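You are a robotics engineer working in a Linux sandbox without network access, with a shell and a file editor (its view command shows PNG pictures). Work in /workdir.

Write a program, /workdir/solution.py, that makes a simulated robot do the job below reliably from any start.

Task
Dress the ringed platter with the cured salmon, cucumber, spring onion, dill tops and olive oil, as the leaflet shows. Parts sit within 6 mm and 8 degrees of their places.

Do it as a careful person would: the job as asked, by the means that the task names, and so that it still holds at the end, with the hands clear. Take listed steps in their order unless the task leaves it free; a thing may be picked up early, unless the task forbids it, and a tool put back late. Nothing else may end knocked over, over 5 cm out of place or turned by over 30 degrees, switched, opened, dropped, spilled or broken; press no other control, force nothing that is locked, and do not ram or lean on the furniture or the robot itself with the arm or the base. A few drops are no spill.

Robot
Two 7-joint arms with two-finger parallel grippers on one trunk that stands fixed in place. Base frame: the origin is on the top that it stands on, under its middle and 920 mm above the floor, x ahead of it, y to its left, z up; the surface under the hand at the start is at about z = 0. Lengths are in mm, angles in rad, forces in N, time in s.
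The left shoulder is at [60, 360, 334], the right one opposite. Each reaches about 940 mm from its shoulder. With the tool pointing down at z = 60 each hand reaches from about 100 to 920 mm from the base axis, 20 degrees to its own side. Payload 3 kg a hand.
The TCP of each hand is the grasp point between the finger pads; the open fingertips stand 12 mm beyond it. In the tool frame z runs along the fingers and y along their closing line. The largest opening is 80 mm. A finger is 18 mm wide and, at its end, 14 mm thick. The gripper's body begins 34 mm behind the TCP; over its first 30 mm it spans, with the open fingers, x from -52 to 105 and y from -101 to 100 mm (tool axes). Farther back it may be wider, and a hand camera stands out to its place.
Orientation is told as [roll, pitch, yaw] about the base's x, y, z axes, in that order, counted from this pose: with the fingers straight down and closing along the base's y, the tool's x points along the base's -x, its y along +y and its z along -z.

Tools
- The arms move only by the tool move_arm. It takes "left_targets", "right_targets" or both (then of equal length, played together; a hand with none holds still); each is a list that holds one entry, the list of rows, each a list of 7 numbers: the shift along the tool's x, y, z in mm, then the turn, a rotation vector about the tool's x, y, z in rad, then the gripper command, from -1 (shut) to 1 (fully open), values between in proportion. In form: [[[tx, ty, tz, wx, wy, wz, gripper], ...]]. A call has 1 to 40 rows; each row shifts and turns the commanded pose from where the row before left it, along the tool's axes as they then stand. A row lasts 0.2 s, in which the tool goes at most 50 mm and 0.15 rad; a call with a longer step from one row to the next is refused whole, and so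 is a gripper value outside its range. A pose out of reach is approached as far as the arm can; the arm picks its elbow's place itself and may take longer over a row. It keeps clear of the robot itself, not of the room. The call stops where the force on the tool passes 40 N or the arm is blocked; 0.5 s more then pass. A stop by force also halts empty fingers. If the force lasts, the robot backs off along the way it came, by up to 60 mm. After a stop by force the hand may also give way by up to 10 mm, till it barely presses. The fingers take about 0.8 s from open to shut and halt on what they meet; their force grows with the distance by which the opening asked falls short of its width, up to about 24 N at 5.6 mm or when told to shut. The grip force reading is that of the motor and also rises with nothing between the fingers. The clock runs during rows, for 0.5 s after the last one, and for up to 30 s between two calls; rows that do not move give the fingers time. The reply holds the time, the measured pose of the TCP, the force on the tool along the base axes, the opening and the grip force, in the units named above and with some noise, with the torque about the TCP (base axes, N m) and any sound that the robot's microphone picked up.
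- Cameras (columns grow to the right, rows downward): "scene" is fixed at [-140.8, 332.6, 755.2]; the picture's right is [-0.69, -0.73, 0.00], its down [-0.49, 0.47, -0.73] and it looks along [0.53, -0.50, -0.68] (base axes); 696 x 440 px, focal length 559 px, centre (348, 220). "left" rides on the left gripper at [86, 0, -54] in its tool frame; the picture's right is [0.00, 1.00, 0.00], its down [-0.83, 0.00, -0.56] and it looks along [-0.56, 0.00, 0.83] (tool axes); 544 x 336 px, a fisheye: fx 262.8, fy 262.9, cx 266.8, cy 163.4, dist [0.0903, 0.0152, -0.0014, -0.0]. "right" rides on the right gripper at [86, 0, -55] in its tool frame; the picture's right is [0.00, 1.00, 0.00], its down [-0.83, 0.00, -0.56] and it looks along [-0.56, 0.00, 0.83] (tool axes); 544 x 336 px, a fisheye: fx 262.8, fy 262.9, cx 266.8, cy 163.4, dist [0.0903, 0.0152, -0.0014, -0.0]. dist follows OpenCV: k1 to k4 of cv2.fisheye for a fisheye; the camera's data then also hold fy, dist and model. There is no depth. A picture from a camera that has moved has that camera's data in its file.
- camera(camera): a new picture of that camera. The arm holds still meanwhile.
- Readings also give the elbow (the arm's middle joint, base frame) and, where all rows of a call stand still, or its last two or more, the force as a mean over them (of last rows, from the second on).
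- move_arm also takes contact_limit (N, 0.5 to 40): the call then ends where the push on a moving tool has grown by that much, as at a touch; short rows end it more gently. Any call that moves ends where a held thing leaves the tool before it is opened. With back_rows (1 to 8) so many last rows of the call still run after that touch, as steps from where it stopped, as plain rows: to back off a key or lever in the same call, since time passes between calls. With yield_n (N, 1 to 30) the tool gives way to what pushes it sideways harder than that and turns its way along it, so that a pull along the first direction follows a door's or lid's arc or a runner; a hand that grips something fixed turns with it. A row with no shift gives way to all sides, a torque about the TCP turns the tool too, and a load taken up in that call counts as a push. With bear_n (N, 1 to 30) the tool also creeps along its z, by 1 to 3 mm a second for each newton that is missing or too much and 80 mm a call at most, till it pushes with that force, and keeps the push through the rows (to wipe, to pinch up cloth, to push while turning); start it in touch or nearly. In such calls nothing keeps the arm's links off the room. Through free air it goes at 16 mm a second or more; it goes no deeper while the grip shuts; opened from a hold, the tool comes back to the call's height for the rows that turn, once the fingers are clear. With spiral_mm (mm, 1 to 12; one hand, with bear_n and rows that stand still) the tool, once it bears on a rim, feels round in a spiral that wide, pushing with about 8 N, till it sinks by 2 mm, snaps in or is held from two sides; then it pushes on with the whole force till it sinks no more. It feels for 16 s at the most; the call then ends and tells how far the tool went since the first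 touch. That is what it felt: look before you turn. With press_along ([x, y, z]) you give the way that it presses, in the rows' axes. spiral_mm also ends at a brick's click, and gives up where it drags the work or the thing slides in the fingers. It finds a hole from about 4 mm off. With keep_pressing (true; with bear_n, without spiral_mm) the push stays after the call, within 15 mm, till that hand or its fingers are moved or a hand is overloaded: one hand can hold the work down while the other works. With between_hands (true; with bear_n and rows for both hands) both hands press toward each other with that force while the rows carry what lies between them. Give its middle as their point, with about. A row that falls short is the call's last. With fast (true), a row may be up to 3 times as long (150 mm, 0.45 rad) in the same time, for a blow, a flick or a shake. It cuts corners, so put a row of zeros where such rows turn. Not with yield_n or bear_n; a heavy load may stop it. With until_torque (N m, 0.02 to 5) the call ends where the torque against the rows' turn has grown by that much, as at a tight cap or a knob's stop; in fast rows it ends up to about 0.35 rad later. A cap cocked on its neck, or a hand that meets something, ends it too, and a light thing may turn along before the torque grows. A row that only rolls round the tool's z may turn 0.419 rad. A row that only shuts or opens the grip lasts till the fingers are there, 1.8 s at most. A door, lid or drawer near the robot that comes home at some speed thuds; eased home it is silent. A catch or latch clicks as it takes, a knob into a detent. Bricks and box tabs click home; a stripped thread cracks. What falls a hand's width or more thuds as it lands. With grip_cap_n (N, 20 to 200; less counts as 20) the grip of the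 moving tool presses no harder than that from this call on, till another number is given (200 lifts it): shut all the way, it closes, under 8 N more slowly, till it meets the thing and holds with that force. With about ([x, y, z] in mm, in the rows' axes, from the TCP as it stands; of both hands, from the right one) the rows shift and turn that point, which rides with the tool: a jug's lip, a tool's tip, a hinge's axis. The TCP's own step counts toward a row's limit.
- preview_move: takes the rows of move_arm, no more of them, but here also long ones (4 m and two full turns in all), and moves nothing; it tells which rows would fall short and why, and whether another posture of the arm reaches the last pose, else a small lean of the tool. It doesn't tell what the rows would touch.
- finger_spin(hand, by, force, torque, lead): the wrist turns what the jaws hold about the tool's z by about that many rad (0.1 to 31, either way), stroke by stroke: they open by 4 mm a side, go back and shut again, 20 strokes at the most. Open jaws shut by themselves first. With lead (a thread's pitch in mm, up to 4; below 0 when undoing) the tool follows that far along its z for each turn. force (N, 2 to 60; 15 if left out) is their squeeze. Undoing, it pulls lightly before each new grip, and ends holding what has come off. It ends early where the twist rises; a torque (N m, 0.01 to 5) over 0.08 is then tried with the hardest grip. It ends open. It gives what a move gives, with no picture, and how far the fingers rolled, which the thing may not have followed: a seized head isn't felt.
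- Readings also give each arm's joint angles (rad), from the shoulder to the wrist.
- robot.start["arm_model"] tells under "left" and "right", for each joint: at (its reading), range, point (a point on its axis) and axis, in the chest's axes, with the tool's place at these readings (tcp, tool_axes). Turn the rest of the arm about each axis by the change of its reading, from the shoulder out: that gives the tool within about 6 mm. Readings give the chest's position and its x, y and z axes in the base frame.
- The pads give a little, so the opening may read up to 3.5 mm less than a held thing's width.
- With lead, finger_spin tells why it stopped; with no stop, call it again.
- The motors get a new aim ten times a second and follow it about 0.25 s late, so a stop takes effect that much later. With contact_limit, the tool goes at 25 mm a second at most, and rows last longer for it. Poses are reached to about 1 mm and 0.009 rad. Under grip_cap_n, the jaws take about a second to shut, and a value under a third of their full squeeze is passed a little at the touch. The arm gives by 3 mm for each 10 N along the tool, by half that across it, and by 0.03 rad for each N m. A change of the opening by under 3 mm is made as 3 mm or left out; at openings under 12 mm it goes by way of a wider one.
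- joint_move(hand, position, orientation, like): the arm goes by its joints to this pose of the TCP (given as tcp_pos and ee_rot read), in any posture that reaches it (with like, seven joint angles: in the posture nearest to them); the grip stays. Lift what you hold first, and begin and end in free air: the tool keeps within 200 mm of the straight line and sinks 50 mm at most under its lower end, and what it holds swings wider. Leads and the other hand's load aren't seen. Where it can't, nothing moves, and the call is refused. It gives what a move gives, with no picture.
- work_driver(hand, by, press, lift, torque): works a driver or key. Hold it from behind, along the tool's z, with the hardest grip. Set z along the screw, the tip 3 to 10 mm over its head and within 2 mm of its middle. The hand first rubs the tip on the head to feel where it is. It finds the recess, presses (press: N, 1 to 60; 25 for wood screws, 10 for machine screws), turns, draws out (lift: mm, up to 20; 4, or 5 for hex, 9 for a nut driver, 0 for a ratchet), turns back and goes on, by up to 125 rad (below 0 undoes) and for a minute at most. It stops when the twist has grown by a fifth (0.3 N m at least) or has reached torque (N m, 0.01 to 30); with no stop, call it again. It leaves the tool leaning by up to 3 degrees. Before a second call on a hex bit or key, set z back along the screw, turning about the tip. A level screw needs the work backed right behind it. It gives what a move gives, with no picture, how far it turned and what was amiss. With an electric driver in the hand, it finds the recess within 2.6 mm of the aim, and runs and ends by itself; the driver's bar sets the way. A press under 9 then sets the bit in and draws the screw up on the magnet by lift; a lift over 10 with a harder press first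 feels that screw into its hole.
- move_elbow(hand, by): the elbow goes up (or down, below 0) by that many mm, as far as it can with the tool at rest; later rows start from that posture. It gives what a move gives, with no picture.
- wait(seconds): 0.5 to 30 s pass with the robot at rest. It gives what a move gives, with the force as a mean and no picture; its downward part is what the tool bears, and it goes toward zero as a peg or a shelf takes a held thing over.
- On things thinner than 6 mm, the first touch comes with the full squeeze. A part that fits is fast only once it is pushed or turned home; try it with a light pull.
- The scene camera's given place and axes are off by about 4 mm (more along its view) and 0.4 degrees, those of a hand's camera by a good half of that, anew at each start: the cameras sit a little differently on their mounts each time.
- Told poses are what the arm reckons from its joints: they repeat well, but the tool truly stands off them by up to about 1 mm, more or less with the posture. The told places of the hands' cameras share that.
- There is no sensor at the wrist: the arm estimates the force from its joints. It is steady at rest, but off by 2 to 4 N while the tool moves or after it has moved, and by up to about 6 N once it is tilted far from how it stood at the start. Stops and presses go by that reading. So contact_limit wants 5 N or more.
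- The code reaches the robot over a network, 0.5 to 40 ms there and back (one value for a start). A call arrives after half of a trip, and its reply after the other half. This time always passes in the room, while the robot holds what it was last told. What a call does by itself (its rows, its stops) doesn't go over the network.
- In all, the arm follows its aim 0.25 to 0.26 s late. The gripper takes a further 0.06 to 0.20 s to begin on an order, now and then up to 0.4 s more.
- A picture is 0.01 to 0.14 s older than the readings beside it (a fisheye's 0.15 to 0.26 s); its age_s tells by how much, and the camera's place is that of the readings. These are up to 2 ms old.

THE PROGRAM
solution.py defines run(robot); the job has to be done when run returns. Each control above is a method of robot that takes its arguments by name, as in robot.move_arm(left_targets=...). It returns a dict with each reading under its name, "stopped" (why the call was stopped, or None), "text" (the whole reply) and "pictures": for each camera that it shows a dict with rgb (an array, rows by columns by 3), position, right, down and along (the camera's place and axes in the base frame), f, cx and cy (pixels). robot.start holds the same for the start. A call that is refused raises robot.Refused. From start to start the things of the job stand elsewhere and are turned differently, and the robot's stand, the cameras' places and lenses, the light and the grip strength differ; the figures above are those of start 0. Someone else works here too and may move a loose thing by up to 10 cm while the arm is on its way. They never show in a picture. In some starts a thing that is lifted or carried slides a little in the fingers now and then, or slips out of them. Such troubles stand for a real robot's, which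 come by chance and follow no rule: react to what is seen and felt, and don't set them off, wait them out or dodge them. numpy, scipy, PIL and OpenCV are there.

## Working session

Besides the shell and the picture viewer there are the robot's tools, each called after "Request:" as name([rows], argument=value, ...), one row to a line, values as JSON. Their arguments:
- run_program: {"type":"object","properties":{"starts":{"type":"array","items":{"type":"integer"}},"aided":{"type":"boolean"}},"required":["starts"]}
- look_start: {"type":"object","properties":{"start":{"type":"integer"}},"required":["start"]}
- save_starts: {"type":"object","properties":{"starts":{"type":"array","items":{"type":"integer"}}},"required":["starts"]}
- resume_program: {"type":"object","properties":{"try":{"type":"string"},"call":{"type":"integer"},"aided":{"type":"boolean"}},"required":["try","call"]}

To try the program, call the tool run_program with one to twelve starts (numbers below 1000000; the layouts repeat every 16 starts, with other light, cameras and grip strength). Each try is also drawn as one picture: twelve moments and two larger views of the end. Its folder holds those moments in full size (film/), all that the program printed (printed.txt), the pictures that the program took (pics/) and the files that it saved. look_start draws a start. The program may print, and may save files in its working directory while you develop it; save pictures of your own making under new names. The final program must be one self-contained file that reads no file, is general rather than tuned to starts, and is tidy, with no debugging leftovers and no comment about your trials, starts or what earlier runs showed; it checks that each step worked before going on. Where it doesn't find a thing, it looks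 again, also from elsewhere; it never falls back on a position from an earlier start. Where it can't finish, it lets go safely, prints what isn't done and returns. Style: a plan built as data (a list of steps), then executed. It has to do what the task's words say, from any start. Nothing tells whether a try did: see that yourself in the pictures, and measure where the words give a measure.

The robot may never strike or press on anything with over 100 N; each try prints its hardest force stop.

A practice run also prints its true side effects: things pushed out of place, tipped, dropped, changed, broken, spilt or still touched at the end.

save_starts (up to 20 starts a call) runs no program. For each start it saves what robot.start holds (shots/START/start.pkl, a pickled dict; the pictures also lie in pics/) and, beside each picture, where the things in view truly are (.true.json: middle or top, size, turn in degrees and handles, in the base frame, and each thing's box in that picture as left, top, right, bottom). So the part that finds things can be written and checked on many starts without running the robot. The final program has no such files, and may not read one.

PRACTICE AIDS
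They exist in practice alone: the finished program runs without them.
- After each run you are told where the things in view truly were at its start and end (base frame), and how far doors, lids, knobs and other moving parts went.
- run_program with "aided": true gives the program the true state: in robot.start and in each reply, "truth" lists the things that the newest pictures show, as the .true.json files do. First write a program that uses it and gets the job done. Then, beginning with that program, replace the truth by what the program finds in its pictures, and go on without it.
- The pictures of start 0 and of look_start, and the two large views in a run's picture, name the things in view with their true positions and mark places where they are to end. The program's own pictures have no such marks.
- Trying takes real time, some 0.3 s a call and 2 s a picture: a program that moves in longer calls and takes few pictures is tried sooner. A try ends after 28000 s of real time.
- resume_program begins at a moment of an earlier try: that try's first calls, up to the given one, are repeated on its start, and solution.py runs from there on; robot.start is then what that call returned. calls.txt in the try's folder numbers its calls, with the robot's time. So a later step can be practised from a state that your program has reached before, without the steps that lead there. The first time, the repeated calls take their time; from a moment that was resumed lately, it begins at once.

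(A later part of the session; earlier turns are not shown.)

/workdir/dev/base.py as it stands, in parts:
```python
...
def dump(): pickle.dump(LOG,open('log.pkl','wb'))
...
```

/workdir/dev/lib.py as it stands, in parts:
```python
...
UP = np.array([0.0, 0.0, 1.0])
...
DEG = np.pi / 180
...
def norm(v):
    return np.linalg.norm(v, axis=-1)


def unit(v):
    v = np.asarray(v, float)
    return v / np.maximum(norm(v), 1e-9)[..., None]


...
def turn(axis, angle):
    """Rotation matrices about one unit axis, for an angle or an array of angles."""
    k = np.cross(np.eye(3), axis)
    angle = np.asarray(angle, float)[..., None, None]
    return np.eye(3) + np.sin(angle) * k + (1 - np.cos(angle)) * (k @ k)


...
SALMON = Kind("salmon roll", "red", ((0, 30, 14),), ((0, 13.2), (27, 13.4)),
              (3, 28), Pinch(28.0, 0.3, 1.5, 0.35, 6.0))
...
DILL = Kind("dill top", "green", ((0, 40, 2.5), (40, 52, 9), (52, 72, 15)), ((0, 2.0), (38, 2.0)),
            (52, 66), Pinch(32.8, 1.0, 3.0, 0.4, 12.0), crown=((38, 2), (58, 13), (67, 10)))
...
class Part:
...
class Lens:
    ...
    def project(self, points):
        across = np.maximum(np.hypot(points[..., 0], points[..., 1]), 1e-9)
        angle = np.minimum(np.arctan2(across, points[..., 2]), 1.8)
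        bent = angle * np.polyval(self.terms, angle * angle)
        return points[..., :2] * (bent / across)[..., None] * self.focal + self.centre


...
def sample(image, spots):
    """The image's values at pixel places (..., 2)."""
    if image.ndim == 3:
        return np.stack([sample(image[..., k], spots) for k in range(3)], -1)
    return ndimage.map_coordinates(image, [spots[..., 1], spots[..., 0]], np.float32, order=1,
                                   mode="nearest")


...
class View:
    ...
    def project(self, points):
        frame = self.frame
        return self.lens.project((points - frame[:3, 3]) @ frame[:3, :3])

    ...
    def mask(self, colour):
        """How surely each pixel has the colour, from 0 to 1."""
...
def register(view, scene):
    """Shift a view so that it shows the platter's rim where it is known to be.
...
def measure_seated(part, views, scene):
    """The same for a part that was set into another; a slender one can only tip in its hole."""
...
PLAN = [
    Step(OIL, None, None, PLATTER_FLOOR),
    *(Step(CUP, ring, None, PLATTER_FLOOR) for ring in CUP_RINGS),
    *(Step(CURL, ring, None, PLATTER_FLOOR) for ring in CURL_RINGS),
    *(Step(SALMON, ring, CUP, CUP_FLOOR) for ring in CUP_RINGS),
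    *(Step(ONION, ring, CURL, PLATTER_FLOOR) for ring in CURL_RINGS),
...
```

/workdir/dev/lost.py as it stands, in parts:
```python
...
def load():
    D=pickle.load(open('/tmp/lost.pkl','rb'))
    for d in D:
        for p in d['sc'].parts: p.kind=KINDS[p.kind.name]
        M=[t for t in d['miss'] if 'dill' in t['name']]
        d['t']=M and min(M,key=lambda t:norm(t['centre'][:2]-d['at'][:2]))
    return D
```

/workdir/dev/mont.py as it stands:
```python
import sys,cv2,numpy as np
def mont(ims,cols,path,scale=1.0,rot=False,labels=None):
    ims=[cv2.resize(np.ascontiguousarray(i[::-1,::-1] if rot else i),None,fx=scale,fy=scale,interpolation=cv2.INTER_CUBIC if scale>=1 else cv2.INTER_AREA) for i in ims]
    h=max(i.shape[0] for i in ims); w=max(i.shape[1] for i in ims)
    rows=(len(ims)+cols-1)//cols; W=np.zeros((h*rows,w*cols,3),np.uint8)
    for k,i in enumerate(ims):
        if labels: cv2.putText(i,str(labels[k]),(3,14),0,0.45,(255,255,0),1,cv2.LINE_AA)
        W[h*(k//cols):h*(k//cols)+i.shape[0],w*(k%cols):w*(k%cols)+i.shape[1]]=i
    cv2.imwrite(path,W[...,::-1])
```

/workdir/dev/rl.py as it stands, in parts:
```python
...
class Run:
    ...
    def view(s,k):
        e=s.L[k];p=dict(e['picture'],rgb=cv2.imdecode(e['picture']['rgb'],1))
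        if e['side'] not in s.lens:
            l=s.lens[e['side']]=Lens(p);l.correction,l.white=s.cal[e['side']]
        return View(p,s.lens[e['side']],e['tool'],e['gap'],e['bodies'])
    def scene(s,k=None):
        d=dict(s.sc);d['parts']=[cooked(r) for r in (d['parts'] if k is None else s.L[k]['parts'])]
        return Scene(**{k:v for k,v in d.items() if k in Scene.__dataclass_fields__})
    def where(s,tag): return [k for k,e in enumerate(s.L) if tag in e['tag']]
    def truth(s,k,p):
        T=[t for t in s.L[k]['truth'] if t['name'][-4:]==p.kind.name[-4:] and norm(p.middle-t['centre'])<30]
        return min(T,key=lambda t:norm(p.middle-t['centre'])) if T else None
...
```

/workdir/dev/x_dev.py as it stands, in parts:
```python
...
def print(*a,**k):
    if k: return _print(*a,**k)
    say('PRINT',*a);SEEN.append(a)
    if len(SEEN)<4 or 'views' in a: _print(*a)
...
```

```bash
cd /workdir/dev; cat > pd.py <<'E'
"planted-dill dataset: rectified crops"
from rl import *
import sys,os
def items(run):
    for f in sorted(glob.glob(f'/workdir/runs/{run}_*')):
        R=Run(f.split('/')[-1]);K=R.where('views_of_planted');i=0
        while i+2<len(K):
            ks=K[i:i+3]
            if ks[2]-ks[0]!=2: i+=1;continue
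            i+=3;sc=R.scene(ks[0]);st=PLAN[R.L[ks[0]]['step']]
            vs=[R.view(k) for k in ks]
            dl=[p for p in sc.parts if p.kind is DILL and p.foot[2]>15 and norm((p.foot-sc.platter[:3,3])[:2])<90][-1]
            roll=min((p for p in sc.parts if p.kind is SALMON),key=lambda p:norm(p.foot-dl.foot))
            for v in vs: register(v,sc)
            before=roll.foot.copy();measure_seated(roll,vs,sc)
            td=next((t for k in ks if (t:=R.truth(k,Part(DILL,roll.foot,UP)))),None);tr=next((t for k in ks if (t:=R.truth(k,roll))),None)
            for v in vs: v.masks.clear()
            yield dict(name=f[-3:],ks=ks,vs=vs,roll=roll,before=before,td=td,tr=tr)
if __name__=='__main__':
    for run in sys.argv[1:]: pickle.dump(list(items(run)),open(f'/tmp/q{run}.pkl','wb'))
E
export OMP_NUM_THREADS=1; (python3 pd.py 063 & python3 pd.py 064 062; wait); ls -la /tmp/q06*; cat > t87.py <<'E'
from rl import *
import sys
D=pickle.load(open(f'/tmp/q{sys.argv[1]}.pkl','rb'));print(len(D))
def rect(v,o):
    s=unit(np.cross(o-v.eye,UP));z,x=np.mgrid[82:15:-.25,-24:24:.25]
    im=sample(v.rgb,v.project(o+x[...,None]*s+z[...,None]*UP))
    return np.clip(im*1.5,0,255).astype(np.uint8)
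rows=[np.hstack([rect(v,D[int(i)]['roll'].foot) for v in D[int(i)]['vs']]) for i in sys.argv[2:]]
for i in sys.argv[2:]: print(D[int(i)]['name'],D[int(i)]['td'])
cv2.imwrite('/workdir/v/a.png',np.vstack([np.hstack(rows[i:i+2]) for i in range(0,len(rows),2)])[...,::-1])
E
python3 t87.py 063 0 1 2 3 4 5
```

```text
-rw-r--r-- 1 agent agent 414709204 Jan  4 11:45 /tmp/q062.pkl
-rw-r--r-- 1 agent agent 556782605 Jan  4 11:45 /tmp/q063.pkl
-rw-r--r-- 1 agent agent 218863567 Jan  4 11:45 /tmp/q064.pkl
145
205 {'name': 'dill top', 'centre': [313.0, -183.0, 54.0], 'size': [30.0, 32.0, 72.0], 'yaw': -140.0, 'tilt': 2, 'foot_top_z': [17.0, 90.0]}
205 {'name': 'dill top', 'centre': [312.0, -183.0, 53.0], 'size': [30.0, 32.0, 72.0], 'yaw': -135.0, 'tilt': 9, 'foot_top_z': [15.0, 91.0]}
205 {'name': 'dill top', 'centre': [315.0, -184.0, 54.0], 'size': [30.0, 32.0, 72.0], 'yaw': -123.0, 'tilt': 8, 'foot_top_z': [16.0, 92.0]}
205 {'name': 'dill top', 'centre': [313.0, -186.0, 54.0], 'size': [30.0, 32.0, 72.0], 'yaw': -113.0, 'tilt': 3, 'foot_top_z': [17.0, 91.0]}
205 {'name': 'dill top', 'centre': [310.0, -184.0, 53.0], 'size': [30.0, 32.0, 72.0], 'yaw': -118.0, 'tilt': 9, 'foot_top_z': [14.0, 92.0]}
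205 {'name': 'dill top', 'centre': [312.0, -186.0, 54.0], 'size': [30.0, 32.0, 72.0], 'yaw': -119.0, 'tilt': 2, 'foot_top_z': [17.0, 90.0]}
```

View /workdir/v/a.png

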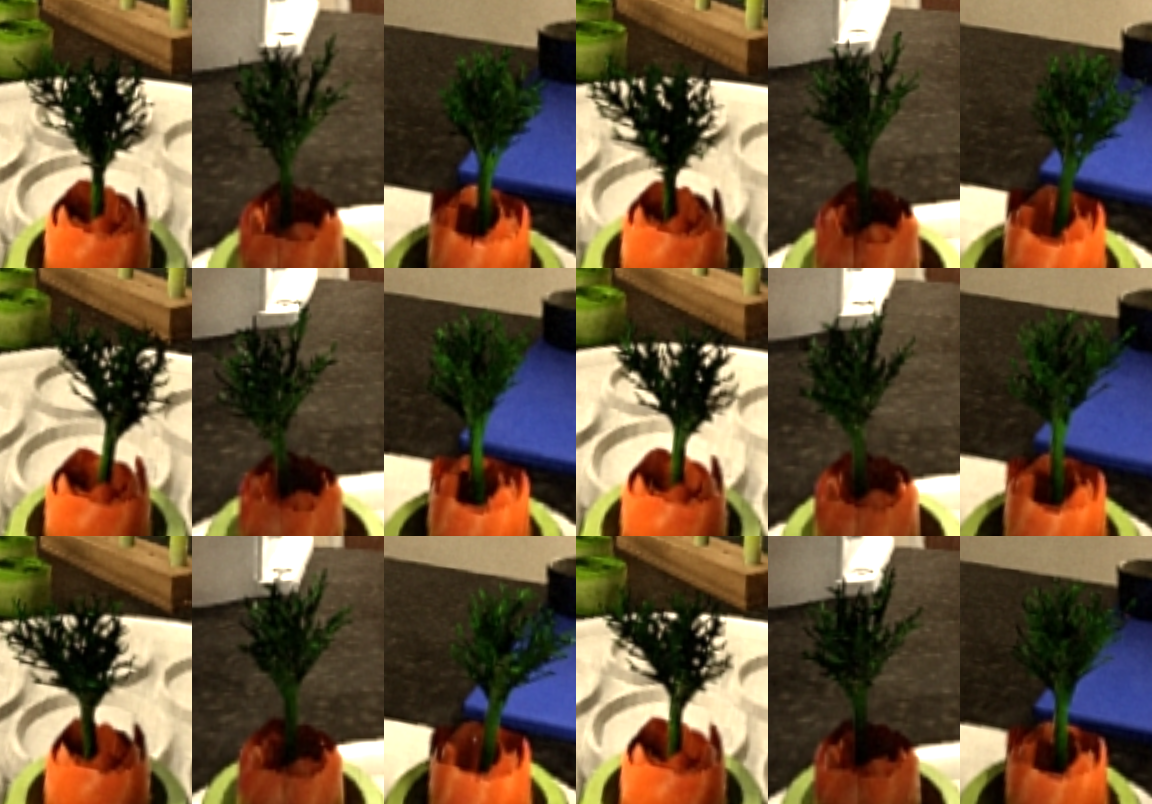

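```bash
cd /workdir/dev; cat > t88.py <<'E'
from rl import *
G=np.mgrid[-24:25,-24:25,28:76].astype(float);off=G.reshape(3,-1).T
out=[]
for run in ('063','062','064'):
    for d in pickle.load(open(f'/tmp/q{run}.pkl','rb')):
        V=np.array([sample(v.mask('leaf'),v.project(d['roll'].foot+off)) for v in d['vs']]).astype(np.float32)
        for v in d['vs']: v.masks.clear()
        out.append(dict(run=run,name=d['name'],V=V.prod(0).reshape(G.shape[1:]),td=d['td'],tr=d['tr'],foot=d['roll'].foot))
pickle.dump(out,open('/tmp/V.pkl','wb'))
E
OMP_NUM_THREADS=1 python3 t88.py; cat > t89.py <<'E'
from rl import *
G=np.mgrid[-24:25,-24:25,28:76].astype(float)
D=pickle.load(open('/tmp/V.pkl','rb'))
def cen(V,a,b,r=99,c=(0,0)):
    w=V*(G[2]>=a)*(G[2]<b)*(np.hypot(G[0]-c[0],G[1]-c[1])<r);return (G*w).sum((1,2,3))/(w.sum()+1e-6),w.sum()
if __name__=='__main__':
  for d in D[:40]+D[150:175]:
    if not d['td']: continue
    R=turn(UP,-d['td']['yaw']*DEG);s,n=cen(d['V'],31,40,8)
    print(d['name'],'T',d['td']['tilt'],'stem',(R@s)[:2],round(n),*[(R@(cen(d['V'],a,b)[0]-s))[:2] for a,b in((42,50),(50,58),(58,66),(66,76))],'rollerr',(d['foot']-d['tr']['centre'])[:2])
E
python3 t89.py
```

```text
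205 T 2 stem [1.1 0.6] 3 [1.3 0.1] [3.9 0.7] [3.2 1.5] [-0.3  4. ] rollerr [-0.4 -2.1]
205 T 9 stem [ 2.7 -0. ] 0 [2.4 0.9] [4.8 0.3] [4.6 1.1] [  4.9 -11.9] rollerr [-0.3 -1.8]
205 T 8 stem [0.2 2.9] 5 [-1.2  3. ] [1.5 2.3] [0.9 3.8] [ 3.4 -8.8] rollerr [-1.  -1.4]
205 T 3 stem [1.3 1.2] 7 [2.  1.9] [3.8 0.6] [ 4.  -0.2] [0.4 1.7] rollerr [-0.2 -1.4]
205 T 9 stem [0. 0.] 0 [ 4.6 -2.2] [ 7.  -4.2] [ 7.7 -4.8] [3.4 4.3] rollerr [ 0.2 -1.4]
205 T 2 stem [1.7 0.4] 4 [1.2 2.1] [ 2.6 -0.3] [2.7 0. ] [  2.8 -11.7] rollerr [-0.3 -1.3]
205 T 7 stem [-4.   1.9] 17 [0.8 3. ] [-0.   1.4] [-0.5  2.3] [  1.3 -11.4] rollerr [-0.4 -1.4]
205 T 4 stem [0.9 0.5] 0 [2.9 2.1] [2.9 0.8] [2.6 1.5] [ 0.4 -3.3] rollerr [ 0.  -1.5]
205 T 9 stem [-2.   3.4] 7 [2.  1.9] [2.1 2.5] [0.9 4.2] [5.6 6.8] rollerr [ 0.  -1.2]
205 T 7 stem [2.2 0.2] 2 [1.7 1.1] [ 6.7 -0.4] [ 7.  -0.3] [  5.3 -12.7] rollerr [-0.5 -1.4]
205 T 9 stem [0. 0.] 0 [4.4 0.9] [ 8.1 -0.4] [8.5 0.3] [ 4.5 -6.7] rollerr [-0.7 -1.9]
205 T 3 stem [0.9 1.8] 6 [0.7 2.3] [3.4 1.4] [3.1 1.1] [2.2 1.1] rollerr [ 0.2 -1.6]
205 T 9 stem [1.3 2.6] 6 [1.2 3.1] [4.5 2.1] [6.1 2.3] [ 3.  -5.5] rollerr [-0.3 -1.3]
205 T 2 stem [ 1.6 -0.1] 8 [2.8 0.7] [ 3.2 -1.5] [ 1.  -0.2] [1.6 4.4] rollerr [ 0.  -1.6]
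205 T 8 stem [-2.8  3.5] 17 [0.3 2.6] [-0.3  1.3] [-1.3  2.2] [  0.7 -11.5] rollerr [-0.  -1.7]
205 T 7 stem [1.7 1. ] 1 [4.  1.6] [ 4.5 -0.3] [2.1 2.6] [4.  4.1] rollerr [ 0.  -1.3]
205 T 9 stem [2.1 2.6] 7 [2.5 2.2] [3.5 1. ] [4.5 1.6] [6.2 4.1] rollerr [-0.3 -1.4]
205 T 4 stem [ 1.9 -0.4] 10 [2.8 0.4] [ 2.5 -1.1] [ 3.  -1.3] [1.7 4.3] rollerr [-0.6 -1.9]
205 T 9 stem [-1.2 -3.2] 11 [ 3.2 -1.6] [ 0.1 -2.9] [-0.  -1.1] [-0.2  1.6] rollerr [-0.8 -2.1]
205 T 4 stem [-0.7  3.3] 9 [2.8 1.5] [2.4 0.4] [1.7 2.2] [2.3 4. ] rollerr [-0.3 -1.9]
205 T 8 stem [-2.9 -2.9] 8 [ 1.9 -0.2] [-0.1 -2.6] [ 0.1 -1.7] [-1.1  0.8] rollerr [-0.4 -1.9]
205 T 8 stem [-0.8  4.2] 8 [3.2 1.7] [3.5 1.4] [2.9 2.4] [ 4.6 -6.8] rollerr [-0.6 -1.4]
205 T 4 stem [1.8 1.5] 7 [2.8 1.8] [2.4 0.6] [2.2 0.5] [3.2 3.2] rollerr [ 0. -2.]
207 T 8 stem [0.7 4. ] 1 [-0.8  3.6] [-0.5  2.7] [-1.2  3.9] [-1.1  1.2] rollerr [-0.1  0.6]
207 T 2 stem [3.6 1.4] 1 [1.3 3. ] [1.6 2.4] [3.1 2.1] [-3.6 -1.4] rollerr [-0.1  0.6]
207 T 9 stem [ 3.  -1.7] 0 [ 2.4 -1.3] [ 2.2 -1.9] [ 7.1 -2.6] [-3.   1.7] rollerr [-0. -0.]
207 T 2 stem [3.6 0.6] 0 [1.4 1.3] [1.  1.4] [2.9 2. ] [-3.6 -0.6] rollerr [ 0.1 -0. ]
207 T 8 stem [0. 0.] 0 [6.9 3.8] [8.6 1.6] [11.6  1.6] [0. 0.] rollerr [0.1 0. ]
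207 T 3 stem [3.1 1. ] 1 [2.3 1.4] [1.  0.6] [2.4 0.6] [-3.1 -1. ] rollerr [-0.1  0.7]
207 T 9 stem [4.3 3.1] 1 [-0.9  4.6] [1.1 3.8] [2.5 5.1] [-4.3 -3.1] rollerr [0.4 0.5]
207 T 7 stem [-0.9  4. ] 6 [-0.2  3.3] [0.1 0.3] [0.4 0.6] [-1.5  7.9] rollerr [-0.5  0.5]
207 T 8 stem [-0.7  4.5] 5 [-1.   2.8] [-0.4  0.1] [-0.2  0.1] [ 0.7 -4.5] rollerr [-0.2  0.9]
207 T 4 stem [4.2 0.2] 0 [-0.   3.3] [-0.5  2.8] [1.8 0.5] [-4.2 -0.2] rollerr [0.2 0.6]
207 T 9 stem [ 5.  -3.2] 0 [1.1 1.6] [ 1.8 -1.5] [ 2.4 -3.4] [-5.   3.2] rollerr [0.5 0.6]
207 T 3 stem [ 3.7 -0.4] 0 [-0.5  2.3] [ 1.6 -0. ] [ 2.7 -2.9] [-3.7  0.4] rollerr [-0.4  0.9]
207 T 9 stem [-0.5  4.5] 7 [0.8 3.1] [1.3 1.8] [0.6 3.1] [ 0.5 -4.5] rollerr [-0.4  0.8]
207 T 3 stem [ 3.9 -0.8] 2 [2. 3.] [ 2.  -0.7] [ 2.6 -3. ] [-3.9  0.8] rollerr [0.5 0.7]
207 T 9 stem [0.7 3. ] 3 [0.1 4.4] [-0.7  4.8] [-0.3  3.9] [1.6 8.7] rollerr [-0.   0.5]
207 T 7 stem [-2.1  3.7] 2 [0.6 1.4] [-1.1  0.9] [-2.2  0.7] [ 2.1 -3.7] rollerr [0.3 0.8]
207 T 9 stem [1.2 4.9] 5 [2.1 2.3] [2.7 1.6] [2.4 3. ] [4.8 7.1] rollerr [0.5 1.1]
205 T 9 stem [2.9 2.1] 15 [1.1 2.5] [1.  1.6] [-0.8  1.9] [ 22.3 -21.2] rollerr [-0.8  0.4]
205 T 1 stem [ 2.1 -0.5] 5 [ 1.4 -0.5] [0.9 0.1] [-1.3  2.1] [-2.2 -5.8] rollerr [-0.  -1.7]
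205 T 5 stem [-1.6  1.9] 2 [0.3 2.9] [0.  2.9] [-1.6  3.3] [  1.4 -10.2] rollerr [-0.1 -1.7]
205 T 9 stem [0. 0.] 0 [5.6 3.2] [5.7 3.7] [3.8 5.8] [ 8.1 -8.3] rollerr [ 0.1 -1.7]
205 T 9 stem [ 3.6 -0. ] 0 [2.  2.6] [1.2 3.9] [-1.2  5.8] [-3.6  0. ] rollerr [-0.  -1.9]
205 T 8 stem [-0.9  2.4] 3 [0.8 2.9] [1.2 4.1] [-1.6  5.9] [ 1.6 -8.8] rollerr [-0.  -1.7]
205 T 9 stem [1.3 1.2] 0 [2.  1.7] [1.9 4.8] [0.  6.9] [ 3.3 -7.9] rollerr [ 0.3 -1.6]
205 T 1 stem [ 2.3 -0.1] 20 [ 0.1 -0.4] [-0.8 -0. ] [-0.6  2.1] [  1.3 -14.3] rollerr [ 0.3 -0.7]
205 T 7 stem [2.9 1.5] 3 [ 2.3 -0.7] [ 0.6 -0.3] [0.7 0.7] [  1.9 -10.2] rollerr [ 0.3 -1.2]
205 T 9 stem [2.8 2. ] 3 [2.3 2.9] [1.4 2.4] [1.4 2.8] [  3.4 -10. ] rollerr [ 0.1 -1. ]
205 T 7 stem [1.9 2.2] 9 [0.  2.3] [0.8 1.6] [0.5 2.2] [  2.2 -10.8] rollerr [ 0.1 -1.1]
205 T 8 stem [0.8 3. ] 6 [-1.1  2.6] [-1.4  1.8] [-2.4  0.4] [  2.8 -10.4] rollerr [ 0.2 -1.2]
205 T 9 stem [2.  2.9] 0 [-0.8  2. ] [-0.6  2.6] [-1.5  2.5] [ 2.4 -9.7] rollerr [ 0.3 -1.1]
207 T 2 stem [2.4 0. ] 0 [ 1.8 -1.3] [ 1.7 -0.4] [2.  0.5] [2.6 4.7] rollerr [-0.3 -0.1]
207 T 8 stem [ 2.  -1.8] 9 [ 2.7 -1.4] [ 1.9 -2. ] [ 0.9 -0.8] [-0.2  6.3] rollerr [-0.6  0.5]
207 T 8 stem [ 2.8 -0.1] 4 [ 2.9 -0.1] [ 2.7 -1.3] [2.1 0.3] [1.6 6.1] rollerr [-0.7  0.5]
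207 T 9 stem [3.4 0.6] 3 [2.9 0.1] [ 2.9 -0.5] [3.5 0.9] [2.5 2.6] rollerr [-0.7  0.3]
207 T 8 stem [ 2.8 -0.5] 11 [ 3.6 -0.4] [ 2.3 -0.7] [3.1 0.5] [3.9 2.7] rollerr [-0.6  0.4]
207 T 8 stem [ 2.7 -0.8] 11 [ 3.2 -0.4] [ 2.7 -0.7] [4.1 1.1] [-2.7  0.8] rollerr [-0.6  0.5]
207 T 2 stem [ 3.3 -0.2] 2 [2.6 0.1] [ 2.1 -0.6] [-2.  2.] [-5.6 -0.4] rollerr [0.2 0.9]
207 T 9 stem [4.  1.2] 2 [3.5 1.7] [3.1 1.6] [-0.3  4.1] [-4.  -1.2] rollerr [ 0.6 -0.1]
207 T 9 stem [0.7 2.1] 0 [3.  3.9] [3.2 4.6] [1. 6.] [ 4.4 -6.7] rollerr [0.4 0.1]
207 T 8 stem [2.1 2.1] 0 [2.5 3. ] [2.7 3.7] [0.4 6.1] [-1.2 -1.5] rollerr [0.4 0.2]
207 T 8 stem [1.3 2.6] 4 [1.3 2.8] [2.1 3.6] [-1.7  5. ] [ 0.8 -7.8] rollerr [0.5 0.1]
207 T 7 stem [2.  2.2] 1 [1.3 3.2] [1.  3.5] [0.4 5.5] [ 1.9 -7.9] rollerr [0.3 0.2]
```

```bash
cd /workdir/dev; sed -n 75,272p src/70_grasp.py
```

```text
        height = load.kind.height / 2
    return replace(load, foot=load.foot - load.at(height) * [0, 1, 0])


def clearance_costs(arm, tools, opening, but):
    """A cost for the narrowness round each tool pose; infinite where the hand does not fit."""
    costs = np.full(len(tools), np.inf)
    lowest = carried(tools, finger_points(opening))[..., 2].min(-1)
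    fits = np.flatnonzero(lowest > FINGER_MARGIN)
    fits = fits[arm.column_gap(tools[fits]) > BODY_MARGIN - 3]
    if len(fits):
        fingers, body = arm.hand_gaps(tools[fits], opening, but)
        costs[fits] = np.where((fingers > FINGER_MARGIN) & (body > HAND_MARGIN),
                               1.2 * ramp(fingers, 4, 1) + 0.8 * ramp(body, 16, 4), np.inf)
    return costs


def find_approach(arm, tools, costs, opening, load_of, but, start=None):
    """The cheapest of the tool poses that the arm can reach in a straight move, or None.

    If the arm is to bring the load along, `start` is the posture that it comes from.
    """
    for q, index in arm.ranked_postures(tools, costs, EASY_POSTURE if start is None else start):
        free = (arm.body_gap(q, arm.other.parked) > BODY_MARGIN) & (arm.link_gap(q) > 8)
        if start is not None:
            room = spill_room(arm.chain.tool_pose(np.linspace(start, q, 5)), load_of(tools[0]))
            free &= room.min(0) > np.minimum(room[0], 0) - 1
        for posture, k in list(zip(q[free], index[free]))[::4]:
            tool, load = tools[k], load_of(tools[k])
            rise = unit(UP - tool[2, 1] * tool[:3, 1])
            overhung = arm.scene.distance(tool[None, :3, 3] + 25 * UP, but)[0] < 5
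            for way in [rise] + [-tool[:3, 2]] * int(overhung or arm.column_gap(tool) < 80):
                lengths = np.arange(55, 140, 10)
                room = arm.travel_room(shifted(tool, way * lengths[:, None]), load, but)
                way = way * lengths[np.argmax(room > 0)]
                (track,), (good,) = arm.chain.follow(posture[None], way, 5)
                passing = shifted(tool, way * np.array([0.1, 0.25, 0.5, 0.75])[:, None])
                if (good and room.max() > 0
                        and arm.body_gap(track, arm.other.parked).min() > BODY_MARGIN
                        and np.isfinite(clearance_costs(arm, passing, opening, but)).all()):
                    strain = 3 * max(0.35 - arm.chain.leeway(track).min(), 0)
                    return Approach(tool, track[-1], way, costs[k] + strain)
    return None


@dataclass
class Seat:
    """A goal: the part stands upright with its foot at a point, so deep in what receives it."""
    foot: np.ndarray
    depth: float
    facing: np.ndarray = None  # where its heavy side should be
    cost = 0.0

    def tools(self, arm, load, count=36):
        """Tool poses that bring the load there, and the cost of each.

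        Those are cheap in which the two hands' cameras can look at it across each other.
        """
        upright = swing(DOWNWARD @ load.axis, UP) @ DOWNWARD
        rotations = turn(UP, np.arange(count) * 2 * np.pi / count) @ upright
        tools = pose(self.foot - rotations @ load.foot, rotations)
        watched_from = unit((arm.other.chain.shoulder - self.foot) * [1, 1, 0])
        crossing = np.abs(rotations[:, :, 1] @ watched_from)
        in_the_way = ramp(-rotations[:, :, 2] @ watched_from, 0.1, 0.6)
        costs = lean_costs(tools) + 1.5 * ramp(crossing, 0.85, 0.3) + 3 * in_the_way
        if self.facing is not None:
            costs += 8 * ramp(rotations @ load.belly @ self.facing, 0.75, -1)
        return tools, costs


@dataclass
class Stopover:
    """A goal: the part stands or lies on a free spot, from where it is easier to take."""
    spots: np.ndarray
    standing: bool
    cost = 5.0

    def tools(self, arm, load, count=12):
        kind = load.kind
        leans = np.arange(-42, 43, 3) * DEG
        tilts = angle_between(attitude(0, leans) @ load.axis, UP)
        resting = 0 if self.standing else (78 if kind is DILL else 90) * DEG
        fall = np.abs(tilts - resting)
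        costs = np.where(fall < 22 * DEG, (fall / (12 * DEG)) ** 2 + (leans / 0.7) ** 2, np.inf)
        best = np.argsort(costs)[:4]
        rotations = attitude(np.arange(count)[:, None] * 2 * np.pi / count, leans[best])
        corners = np.vstack([circle(radius, height, 16)
                             for height, radius in kind.outline + kind.crown])
        corners = carried(pose(rotation=rotations) @ load.frame, corners)
        under = (rotations @ load.middle) * [1, 1, 0] + (corners[..., 2:].min(-2) - 0.7) * UP
        spots = self.spots[:count // 4]
        tools = pose(spots[:, None, None] - under, rotations)
        behind = carried(tools, load.at(180)[None])[..., 0, :] * [1, 1, 0] + 150 * UP
        room = np.minimum(arm.scene.leaflet_distance(behind), (behind - arm.chain.shoulder)[..., 0])
        costs = costs[best] + 0.3 * np.arange(len(spots))[:, None, None] + 3 * ramp(room, 170, 80)
        return tools.reshape(-1, 4, 4), costs.ravel()


def free_spots(arm, part):
    """Level spots with room all round that are handy for the arm, the best first."""
    scene = arm.scene
    cells = map_points(0)[::3, ::3].reshape(-1, 3)
    cells[:, 2] = scene.support(cells)
    level = np.maximum(-map_lookup(scene.boards, cells), map_lookup(scene.bare, cells) - 10)
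    room = [scene.rack_distance(cells), scene.leaflet_distance(cells)]
    room += [norm(cells[:, :2] - middle) - radius + 15 for middle, radius, _ in scene.discs()]
    room += [other.distance(cells + 15 * UP) for other in scene.parts if other is not part]
    room = np.min(room, 0)
    reach = norm((cells - arm.chain.shoulder)[:, :2])
    need = part.kind.height / 2 + 12
    score = np.minimum(room, 100) + np.minimum(level, need + 15) - np.abs(reach - 430) / 6
    score[(level < need) | (room < need + 12) | (reach < 270)] = -np.inf
    score[(cells[:, 0] < arm.chain.shoulder[0] + 130) | ~scene.in_work_area(cells, 90)] = -np.inf
    spots = []
    while len(spots) < 3 and np.isfinite(score.max()):
        spots.append(cells[score.argmax()])
        score[norm(cells - spots[-1]) < 70] = -np.inf
    return np.reshape(spots, (-1, 3))


def find_delivery(arm, posture, load, opening, goal, but=()):
    """How the arm brings a load from that posture to the goal, or None."""
    tools, costs = goal.tools(arm, load)
    drops = np.repeat([0.5, 2.5, 4.5, 7], len(tools))
    tools = shifted(np.tile(tools, (4, 1, 1)), drops[:, None] * UP)
    costs = np.tile(costs, 4) + drops + clearance_costs(arm, tools, opening, but)
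    return find_approach(arm, tools, costs, opening, lambda tool: load, but, posture)


def lean_costs(tools):
    return (angle_between(tools[..., :3, 2], -UP) / (45 * DEG)) ** 2


def find_grasp(arm, part, holds, goal):
    """How the arm takes the part so that it can bring it to the goal, or None."""
    level = unit(np.cross(UP, part.axis + [1e-6, 0, 0]))
    frame = pose(part.foot, np.c_[np.cross(level, part.axis), level, part.axis])
    spins = np.r_[-60:61:5, 120:241:5] if part.tilt > 60 * DEG else np.arange(0, 360, 15)
    tools = frame @ pose(rotation=turn(UP, spins * DEG)) @ holds.frames[:, None]
    costs = holds.costs[:, None] + lean_costs(tools) + 4 * np.abs(tools[..., 2, 1])
    if part.kind is DILL and part.tilt < 60 * DEG:
        costs += 2 * (tools[..., :3, 1] @ part.belly) ** 2
    costs[angle_between(tools[..., :3, 2], -UP) > 66 * DEG] = np.inf
    for tool in arm.shunned:
        if norm(tool[:3, 3] - part.middle) < part.kind.height:
            costs += 3 * ramp(np.abs(tools[..., :3, :3] - tool[:3, :3]).max((-1, -2)), 0.5, 0.1)

    def load_of(tool):
        return part.moved(inverse(tool))

    totals, opening = np.full(costs.shape, np.inf), holds.opening
    waiting = [k for k in np.argsort(costs.min(1)) if np.isfinite(costs[k].min())]
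    for _ in range(8):
        while waiting and costs[waiting[0]].min() < totals.min() + 1:
            k = waiting.pop(0)
            tried = np.isfinite(costs[k])
            taking = clearance_costs(arm, tools[k, tried], opening, [part])
            if np.isfinite(taking).any():
                ends, end_costs = goal.tools(arm, load_of(tools[k, 0]), 12)
                giving = end_costs + clearance_costs(arm, ends, opening, [part])
                totals[k, tried] = costs[k, tried] + taking + giving.min(initial=np.inf)
        approach = find_approach(arm, tools.reshape(-1, 4, 4), totals.ravel(), opening, load_of,
                                 [part])
        if approach is None:
            totals[:] = np.inf
        elif find_delivery(arm, approach.posture, load_of(approach.tool), opening, goal, [part]):
            return Grasp(arm, approach, holds, goal, approach.cost + goal.cost)
        else:
            axes = inverse(tools[:, 0])[:, :3, :3] @ part.axis
            totals[angle_between(axes, load_of(approach.tool).axis) < 8 * DEG] = np.inf
    return None


def plan_grasp(arms, part, seat):
    """How best to take the part, if at all: straight to its seat, or by way of a free spot."""
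    kind, best = part.kind, None
    any_side = handle_holds(kind)
    options = [(seating_holds(kind), None)]
    if kind is DILL:
        options += [(holds, False)
                    for holds in (head_holds(part), stem_holds((16, 38)), stem_holds((0, 20)))]
    elif kind is ONION:
        options += [(any_side, False), (end_holds(kind), False)]
    else:
        options += [(any_side, True)]
        options += [(any_side, False), (end_holds(kind), False)] * int(part.tilt > 45 * DEG)
    for holds, standing in options:
        for arm in arms:
            if best is None or best.cost > (3 if standing is None else Stopover.cost + 1):
                goal = seat if standing is None else Stopover(free_spots(arm, part), standing)
                grasp = find_grasp(arm, part, holds, goal)
                if grasp and (best is None or grasp.cost + 0.5 < best.cost):
                    best = grasp
        if best and best.goal is not seat or best and standing:
            break
    return best
```

```bash
cd /workdir/dev; grep -n -A42 "def set_gap" src/60_arm.py; grep -B3 -A25 "== the olive" ../runs/064_start227/dev.txt | grep -v "squeeze\|sweep" | cut -c1-150 | head -44; ls ../runs/064_start220/film | head -3;  ls ../runs/064_start220/pics | tail -3
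```

```text
271:    def set_gap(self, gap):
272-        self.asked_gap = float(np.clip(gap, 0, 80))
273-        self.play([[0, 0, 0, 0, 0, 0, self.asked_gap / 40 - 1]])
274-
275-    def squeeze(self, holds):
276-        """Close on a part, each time a little further, till the fingers hold it.
277-
278-        A soft part keeps giving way, so each touch lowers the force that is asked for.
279-        """
280-        width, bite, least, step, most = holds.pinch
281-        gap = width - bite
282-        for _ in range(40):
283-            self.set_gap(gap)
284-            force = self.grip_force
285-            if least < force < most:
286-                self.asked_gap = min(gap, self.gap + 0.8)
287-                return
288-            self.set_gap(min(holds.opening, gap + 11))
289-            if force >= most:
290-                self.rest()
291-                gap += 0.8
292-            elif force > FELT_GRIP:
293-                gap, least = gap - step, 0.85 * least
294-            else:
295-                gap -= 1.4 * step
296-            if gap < width / 2:
297-                break
298-        self.set_gap(holds.opening)
299-        raise Setback("the fingers found nothing to hold")
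300-
301-    def has_grip(self):
302-        """Whether the load is felt in the fingers, or at least seen there."""
303-        if self.grip_force < 1:
304-            self.rest()
305-        return (self.grip_force > 0.6
306-                or not is_gone(self.load.moved(self.tool), [self.look()], self.scene))
307-
308-    def check_grip(self):
309-        if not self.has_grip():
310-            raise Setback("it has slipped out of the fingers")
311-
312-    def check_unshifted(self):
313-        """Look whether the load has slewed toward a finger, which the hand's camera sees well."""
    94 v22 == the olive oil dish on the middle ring
   130 v25 inspect dish [ 358.  -316.5   21.5] t0  n 16
   130 v25 plan right Seat cost 0.9 lean 6 axis 6 h 22 off 0 w 48.0
   134 v26  fit grip moved [-0.4  0.  -0. ] 0 deg a0.67 dish [ 357.6 -316.5   21.5] t0 
   153 v28  fit measure_load moved [0.1 0.3 0.3] 0 deg a0.04 dish [ 346.5 -124.4   78.7] t0  [ 0.1 -0.2  0.3] [0.4 0.5 1.2]
   156 v28   STOP move_arm row 10 (right hand): the force on the tool changed by as much as
   156 v28   STOP move_arm row 1 (right hand): the force on the tool changed by as much as 
   156 v28 move short [0.2 0.1 3.8] F 17.6
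   159 v30  fit measure_load moved [0.6 0.4 0.9] 0 deg a0.04 dish [ 347.4 -124.    37.6] t0  [ 0.2 -0.3 -0. ] [0.4 0.4 1. ]
   160 v30   STOP move_arm row 1 (right hand): the force on the tool changed by as much as 
   160 v30   STOP move_arm row 1 (right hand): the force on the tool changed by as much as 
   160 v30 move short [0.2 0.1 3.4] F 17.7
   163 v32  fit measure_load moved [0.5 0.4 0.8] 0 deg a0.05 dish [ 347.5 -124.1   37.4] t0  [ 0.3 -0.4 -0. ] [0.4 0.4 1.2]
   164 v32   STOP move_arm row 1 (right hand): the force on the tool changed by as much as 
   165 v32   STOP move_arm row 1 (right hand): the force on the tool changed by as much as 
   165 v32 move short [0.3 0.  3.3] F 18.0
   167 v34  fit measure_load moved [0.6 0.4 0.8] 0 deg a0.05 dish [ 347.5 -124.1   37.2] t0  [ 0.2 -0.3 -0.1] [0.3 0.4 1.1]
   168 v34   STOP move_arm row 1 (right hand): the force on the tool changed by as much as 
   169 v34   STOP move_arm row 1 (right hand): the force on the tool changed by as much as 
   169 v34 move short [0.2 0.1 3.1] F 18.5
   170 v34   STOP move_arm row 2 (right hand): the force on the tool changed by as much as 
   170 v34   STOP move_arm row 2 (right hand): the force on the tool changed by as much as 
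   170 v34 move short [ 0.4  0.3 12.8] F 17.5
   170 v34   setback in lower it stopped 13 mm above its seat
   174 v34   setback in deliver it stopped 13 mm above its seat
   174 v34 PRINT the olive oil dish on the middle ring: it stopped 13 mm above its seat
   174 v34 == the olive oil dish on the middle ring
   185 v36  fit measure_load moved [0.5 0.4 0.7] 0 deg a0.05 dish [ 346.8 -123.5   78.8] t0  [ 0.  -0.   0.1] [0.5 0.6 1.6]
   188 v36   STOP move_arm row 9 (right hand): the force on the tool changed by as much as 
   189 v36   STOP move_arm row 1 (right hand): the force on the tool changed by as much as 
   189 v36 move short [-0.2 -0.7  2.8] F 17.7
   191 v38  fit measure_load moved [0.7 0.3 0.8] 0 deg a0.05 dish [ 347.2 -125.1   36.5] t0  [ 0.1 -0.3 -0.2] [0.6 0.6 1.6]
   192 v38   STOP move_arm row 1 (right hand): the force on the tool changed by as much as 
   193 v38   STOP move_arm row 1 (right hand): the force on the tool changed by as much as 
   193 v38 move short [-0.  -0.6  2.4] F 17.7
   195 v40  fit measure_load moved [1.  0.5 1.1] 0 deg a0.04 dish [ 347.5 -124.5   36.9] t0  [ 0.1 -0.2  0. ] [0.5 0.5 1.5]
   196 v40   STOP move_arm row 1 (right hand): the force on the tool changed by as much as 
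   197 v40   STOP move_arm row 1 (right hand): the force on the tool changed by as much as 
   197 v40 move short [ 0.6 -0.2  2.6] F 17.9
   199 v42  fit measure_load moved [0.9 0.4 0.9] 0 deg a0.04 dish [ 348.  -124.4   36.6] t0  [-0.  -0.2 -0.1] [0.5 0.5 1.6]
   200 v42   STOP move_arm row 1 (right hand): the force on the tool changed by as much as 
   202 v42   STOP move_arm row 1 (right hand): the force on the tool changed by as much as 
   202 v42 move short [ 0.1 -0.2  2.4] F 18.2
   202 v42   STOP move_arm row 2 (right hand): the force on the tool changed by as much as 
00_0s.png
01_40s.png
02_90s.png
993_left.png
997_left.json
997_left.png
```

```bash
cd /workdir/dev; cat t24.py; grep -E "PRINT|plan|inspect|==|measure_seated" ../runs/064_start227/dev.txt | cut -c1-130 | head -24; python3 t24.py 064_start227 25 26 27 28 29 31
```

```text
import sys
from rl import *
ims=[];labs=[]
for w in sys.argv[1:]:
    if '_' in w: r=Run(w);continue
    k=int(w);e=r.L[k];v=r.view(k);sc=r.scene(k);err=register(v,sc)
    H=[s for s,a in e['arms'].items() if a['load']]
    if H: a=e['arms'][H[0]];p=cooked(a['load']).moved(a['tool'])
    else: p=sc.parts[-1]
    im,to=crop(v,p.at(34),52,330)
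    a,b=to(np.array([p.foot,p.at(72)]));
    for s in np.linspace(0,1,10): cv2.circle(im,tuple((a+s*(b-a)).round().astype(int).tolist()),1,(255,0,255),-1)
    ims.append(im);labs.append(w)
mont(ims,4,'../v/a.png',labels=labs)
    94 v22 == the olive oil dish on the middle ring
   130 v25 inspect dish [ 358.  -316.5   21.5] t0  n 16
   130 v25 plan right Seat cost 0.9 lean 6 axis 6 h 22 off 0 w 48.0
   174 v34 PRINT the olive oil dish on the middle ring: it stopped 13 mm above its seat
   174 v34 == the olive oil dish on the middle ring
   206 v42 PRINT the olive oil dish on the middle ring: it stopped 12 mm above its seat
   206 v42 == the olive oil dish on the middle ring
   231 v46 PRINT the olive oil dish on the middle ring: it stopped 12 mm above its seat
   247 v46 == the olive oil dish on the middle ring
   256 v49 inspect dish [ 475.  -240.3   13.5] t0  n 16
   256 v49 plan right Seat cost 0.0 lean 0 axis 0 h 22 off 0 w 48.0
   298 v56  fit measure_seated moved [-1.2  0.1 -0. ] 0 deg a0.54 dish [ 344.9 -124.2   22.9] t0  [0.1 0.  0.2] [0.9 0.2 0.9]
   298 v56 == the cucumber cup on ring 1
   315 v59 inspect  cup [423.4  61.6  13. ] t0  n 16
   315 v59 plan right Seat cost 0.1 lean 0 axis 0 h 21 off 0 w 46.0
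   361 v66  fit measure_seated moved [ 2.1 -1.7  0. ] 0 deg a0.66  cup [ 417.3 -125.4   21.8] t0  [0.5 0.  0.6] [0.8 0.4 0.6]
   361 v66 == the cucumber cup on ring 3
   378 v69 inspect  cup [211.7  31.5  21. ] t0  n 16
   378 v69 plan right Seat cost 0.0 lean 0 axis 0 h 21 off 0 w 46.0
   424 v76  fit measure_seated moved [ 1.  -0.6  0. ] 0 deg a0.74  cup [315.4 -65.7  21.8] t0  [-0.7 -1.   1.6] [-0.2 -0.2 -0.2]
   424 v76 == the cucumber cup on ring 5
   439 v79 inspect  cup [211.8  95.7  21. ] t0  n 16
   439 v79 plan right Seat cost 0.0 lean 0 axis -0 h 21 off 0 w 46.0
   487 v86  fit measure_seated moved [ 0.3 -0.5  0. ] 0 deg a0.79  cup [ 313.6 -184.4   22.2] t0  [ 0.9  0.2 -0.2] [0.3 0.1 0.2]
```

View /workdir/v/a.png

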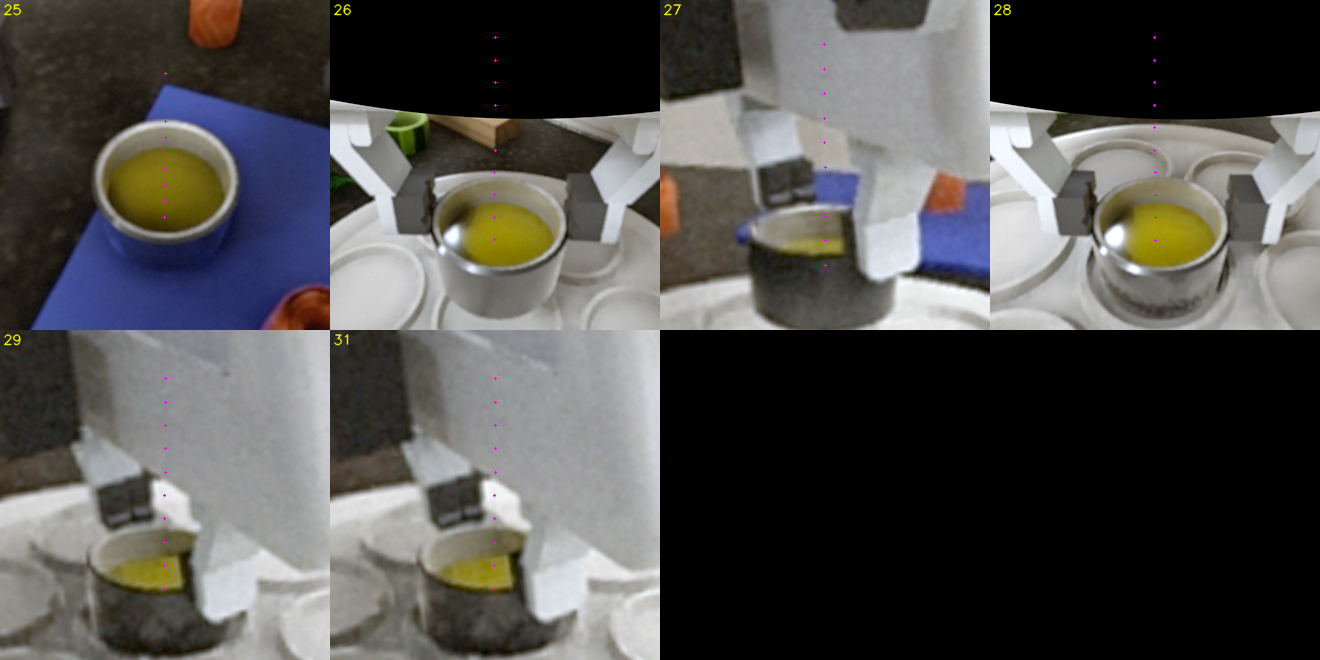

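```bash
cd /workdir/dev; cat > t90.py <<'E'
from t89 import *
from scipy.optimize import least_squares
E=[d for d in D if d['td'] and d['V'].sum()>300];T=np.array([d['td']['tilt'] for d in E]);print(len(E),np.bincount(T))
key=np.array([d['run']+d['name'] for d in E])
for a,b in((40,50),(42,56),(44,60),(44,66),(50,66),(56,72),(40,72)):
    H=np.array([turn(UP,-d['td']['yaw']*DEG)@cen(d['V'],a,b,22)[0] for d in E])
    def est(p): return np.degrees((norm(H[:,:2]-p[:2])-p[2])/(H[:,2].mean()-30))
    p=least_squares(lambda p:est(p)-T,[1.5,0,2.4],loss='soft_l1').x;e=est(p)
    bad,good=e[T>=8],e[T<=5]
    print(a,b,'z%.0f'%H[:,2].mean(),p,'rms %.2f'%np.std(e-T),'bad',np.percentile(bad,[1,3,5,10,25]),'good',np.percentile(good,[50,75,90,95,99]))
    if (a,b)==(44,66):
        for k in np.unique(key): print('   ',k,'good',(e-T)[(key==k)&(T<=5)].mean().round(1),'bad',np.sort(e[(key==k)&(T>=8)]))
E
python3 t90.py 2>&1 | cut -c1-170
```

```text
253 [ 0  4 23 27 21 11  9 22 48 88]
40 50 z47 [0.8 0.5 3.1] rms 3.39 bad [1.5 2.1 3.2 4.7 6.9] good [ 2.9  5.   7.3  8.2 11.5]
42 56 z51 [0.8 0.1 3. ] rms 2.67 bad [1.7 3.6 5.  5.5 6.6] good [ 3.3  5.3  6.6  7.5 10. ]
44 60 z53 [ 1.  -0.1  2.7] rms 2.82 bad [1.5 3.  3.5 4.8 6.8] good [3.6 5.  7.5 7.8 9.7]
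44 66 z54 [ 1.  -0.   2.6] rms 2.79 bad [1.  3.  3.5 4.4 6.7] good [3.4 4.9 7.2 7.9 8.9]
    062205 good -2.3 bad [ 5.3  5.5  5.8  5.9  6.1  6.5  6.6  6.7  7.3  8.   8.7 10. ]
    062207 good 0.1 bad [-0.3  1.3  3.3  4.3  4.5  4.7  5.4  6.   7.   7.9  9.3  9.6 10.6 11.5]
    062209 good -0.9 bad [ 0.9  2.2  3.2  3.5  4.   4.8  7.1  7.7  8.2  9.3 10.5 13.3]
    062211 good -0.7 bad [ 4.4  5.9  7.   7.9  8.   8.8  8.9  9.4  9.6 10.5]
    062213 good -2.1 bad [ 4.7  5.8  6.8  7.5  7.5  8.7  8.7  8.9 13.3]
    062214 good -0.0 bad [ 3.9  5.5  6.5  8.2  8.8 10.1 10.1 10.3 10.5 11.8 12.5 12.9 12.9]
    063205 good -0.3 bad [ 6.8  7.2  7.3  8.1  8.5  8.5  8.8  8.8  9.7 10.4 10.5]
    063207 good 2.3 bad [ 8.5  8.6  9.8 10.6 10.7 10.8 11.4 11.5 12.3 13.3 13.6 13.6]
    063209 good 0.0 bad [ 3.   7.5  7.5  8.   8.1  8.3  8.4  8.6  8.6  9.4  9.6 10.1]
    063211 good 1.9 bad [ 3.9  7.   7.5  7.6  8.6 10.3 11.3 11.3 11.4 11.8 12.9 13.4]
    063213 good -1.3 bad [ 3.8  6.3  6.3  6.9  7.4  9.4 10.5 11.3 11.5 12.  12.9]
    063214 good 2.2 bad [ 6.   7.4  8.1  9.1  9.3 10.6 13.2 14.2]
50 66 z55 [ 1.  -0.3  2.6] rms 3.02 bad [0.7 2.4 3.1 3.9 6. ] good [3.7 5.2 7.6 8.3 9.2]
56 72 z59 [ 1.6 -0.6  2.3] rms 3.74 bad [-0.1  0.7  1.6  2.3  5.1] good [ 3.7  5.7  8.3  9.4 11.4]
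40 72 z54 [ 1.  -0.   2.6] rms 2.78 bad [1.1 3.  3.5 4.5 6.7] good [3.4 4.9 7.1 7.9 8.9]
```

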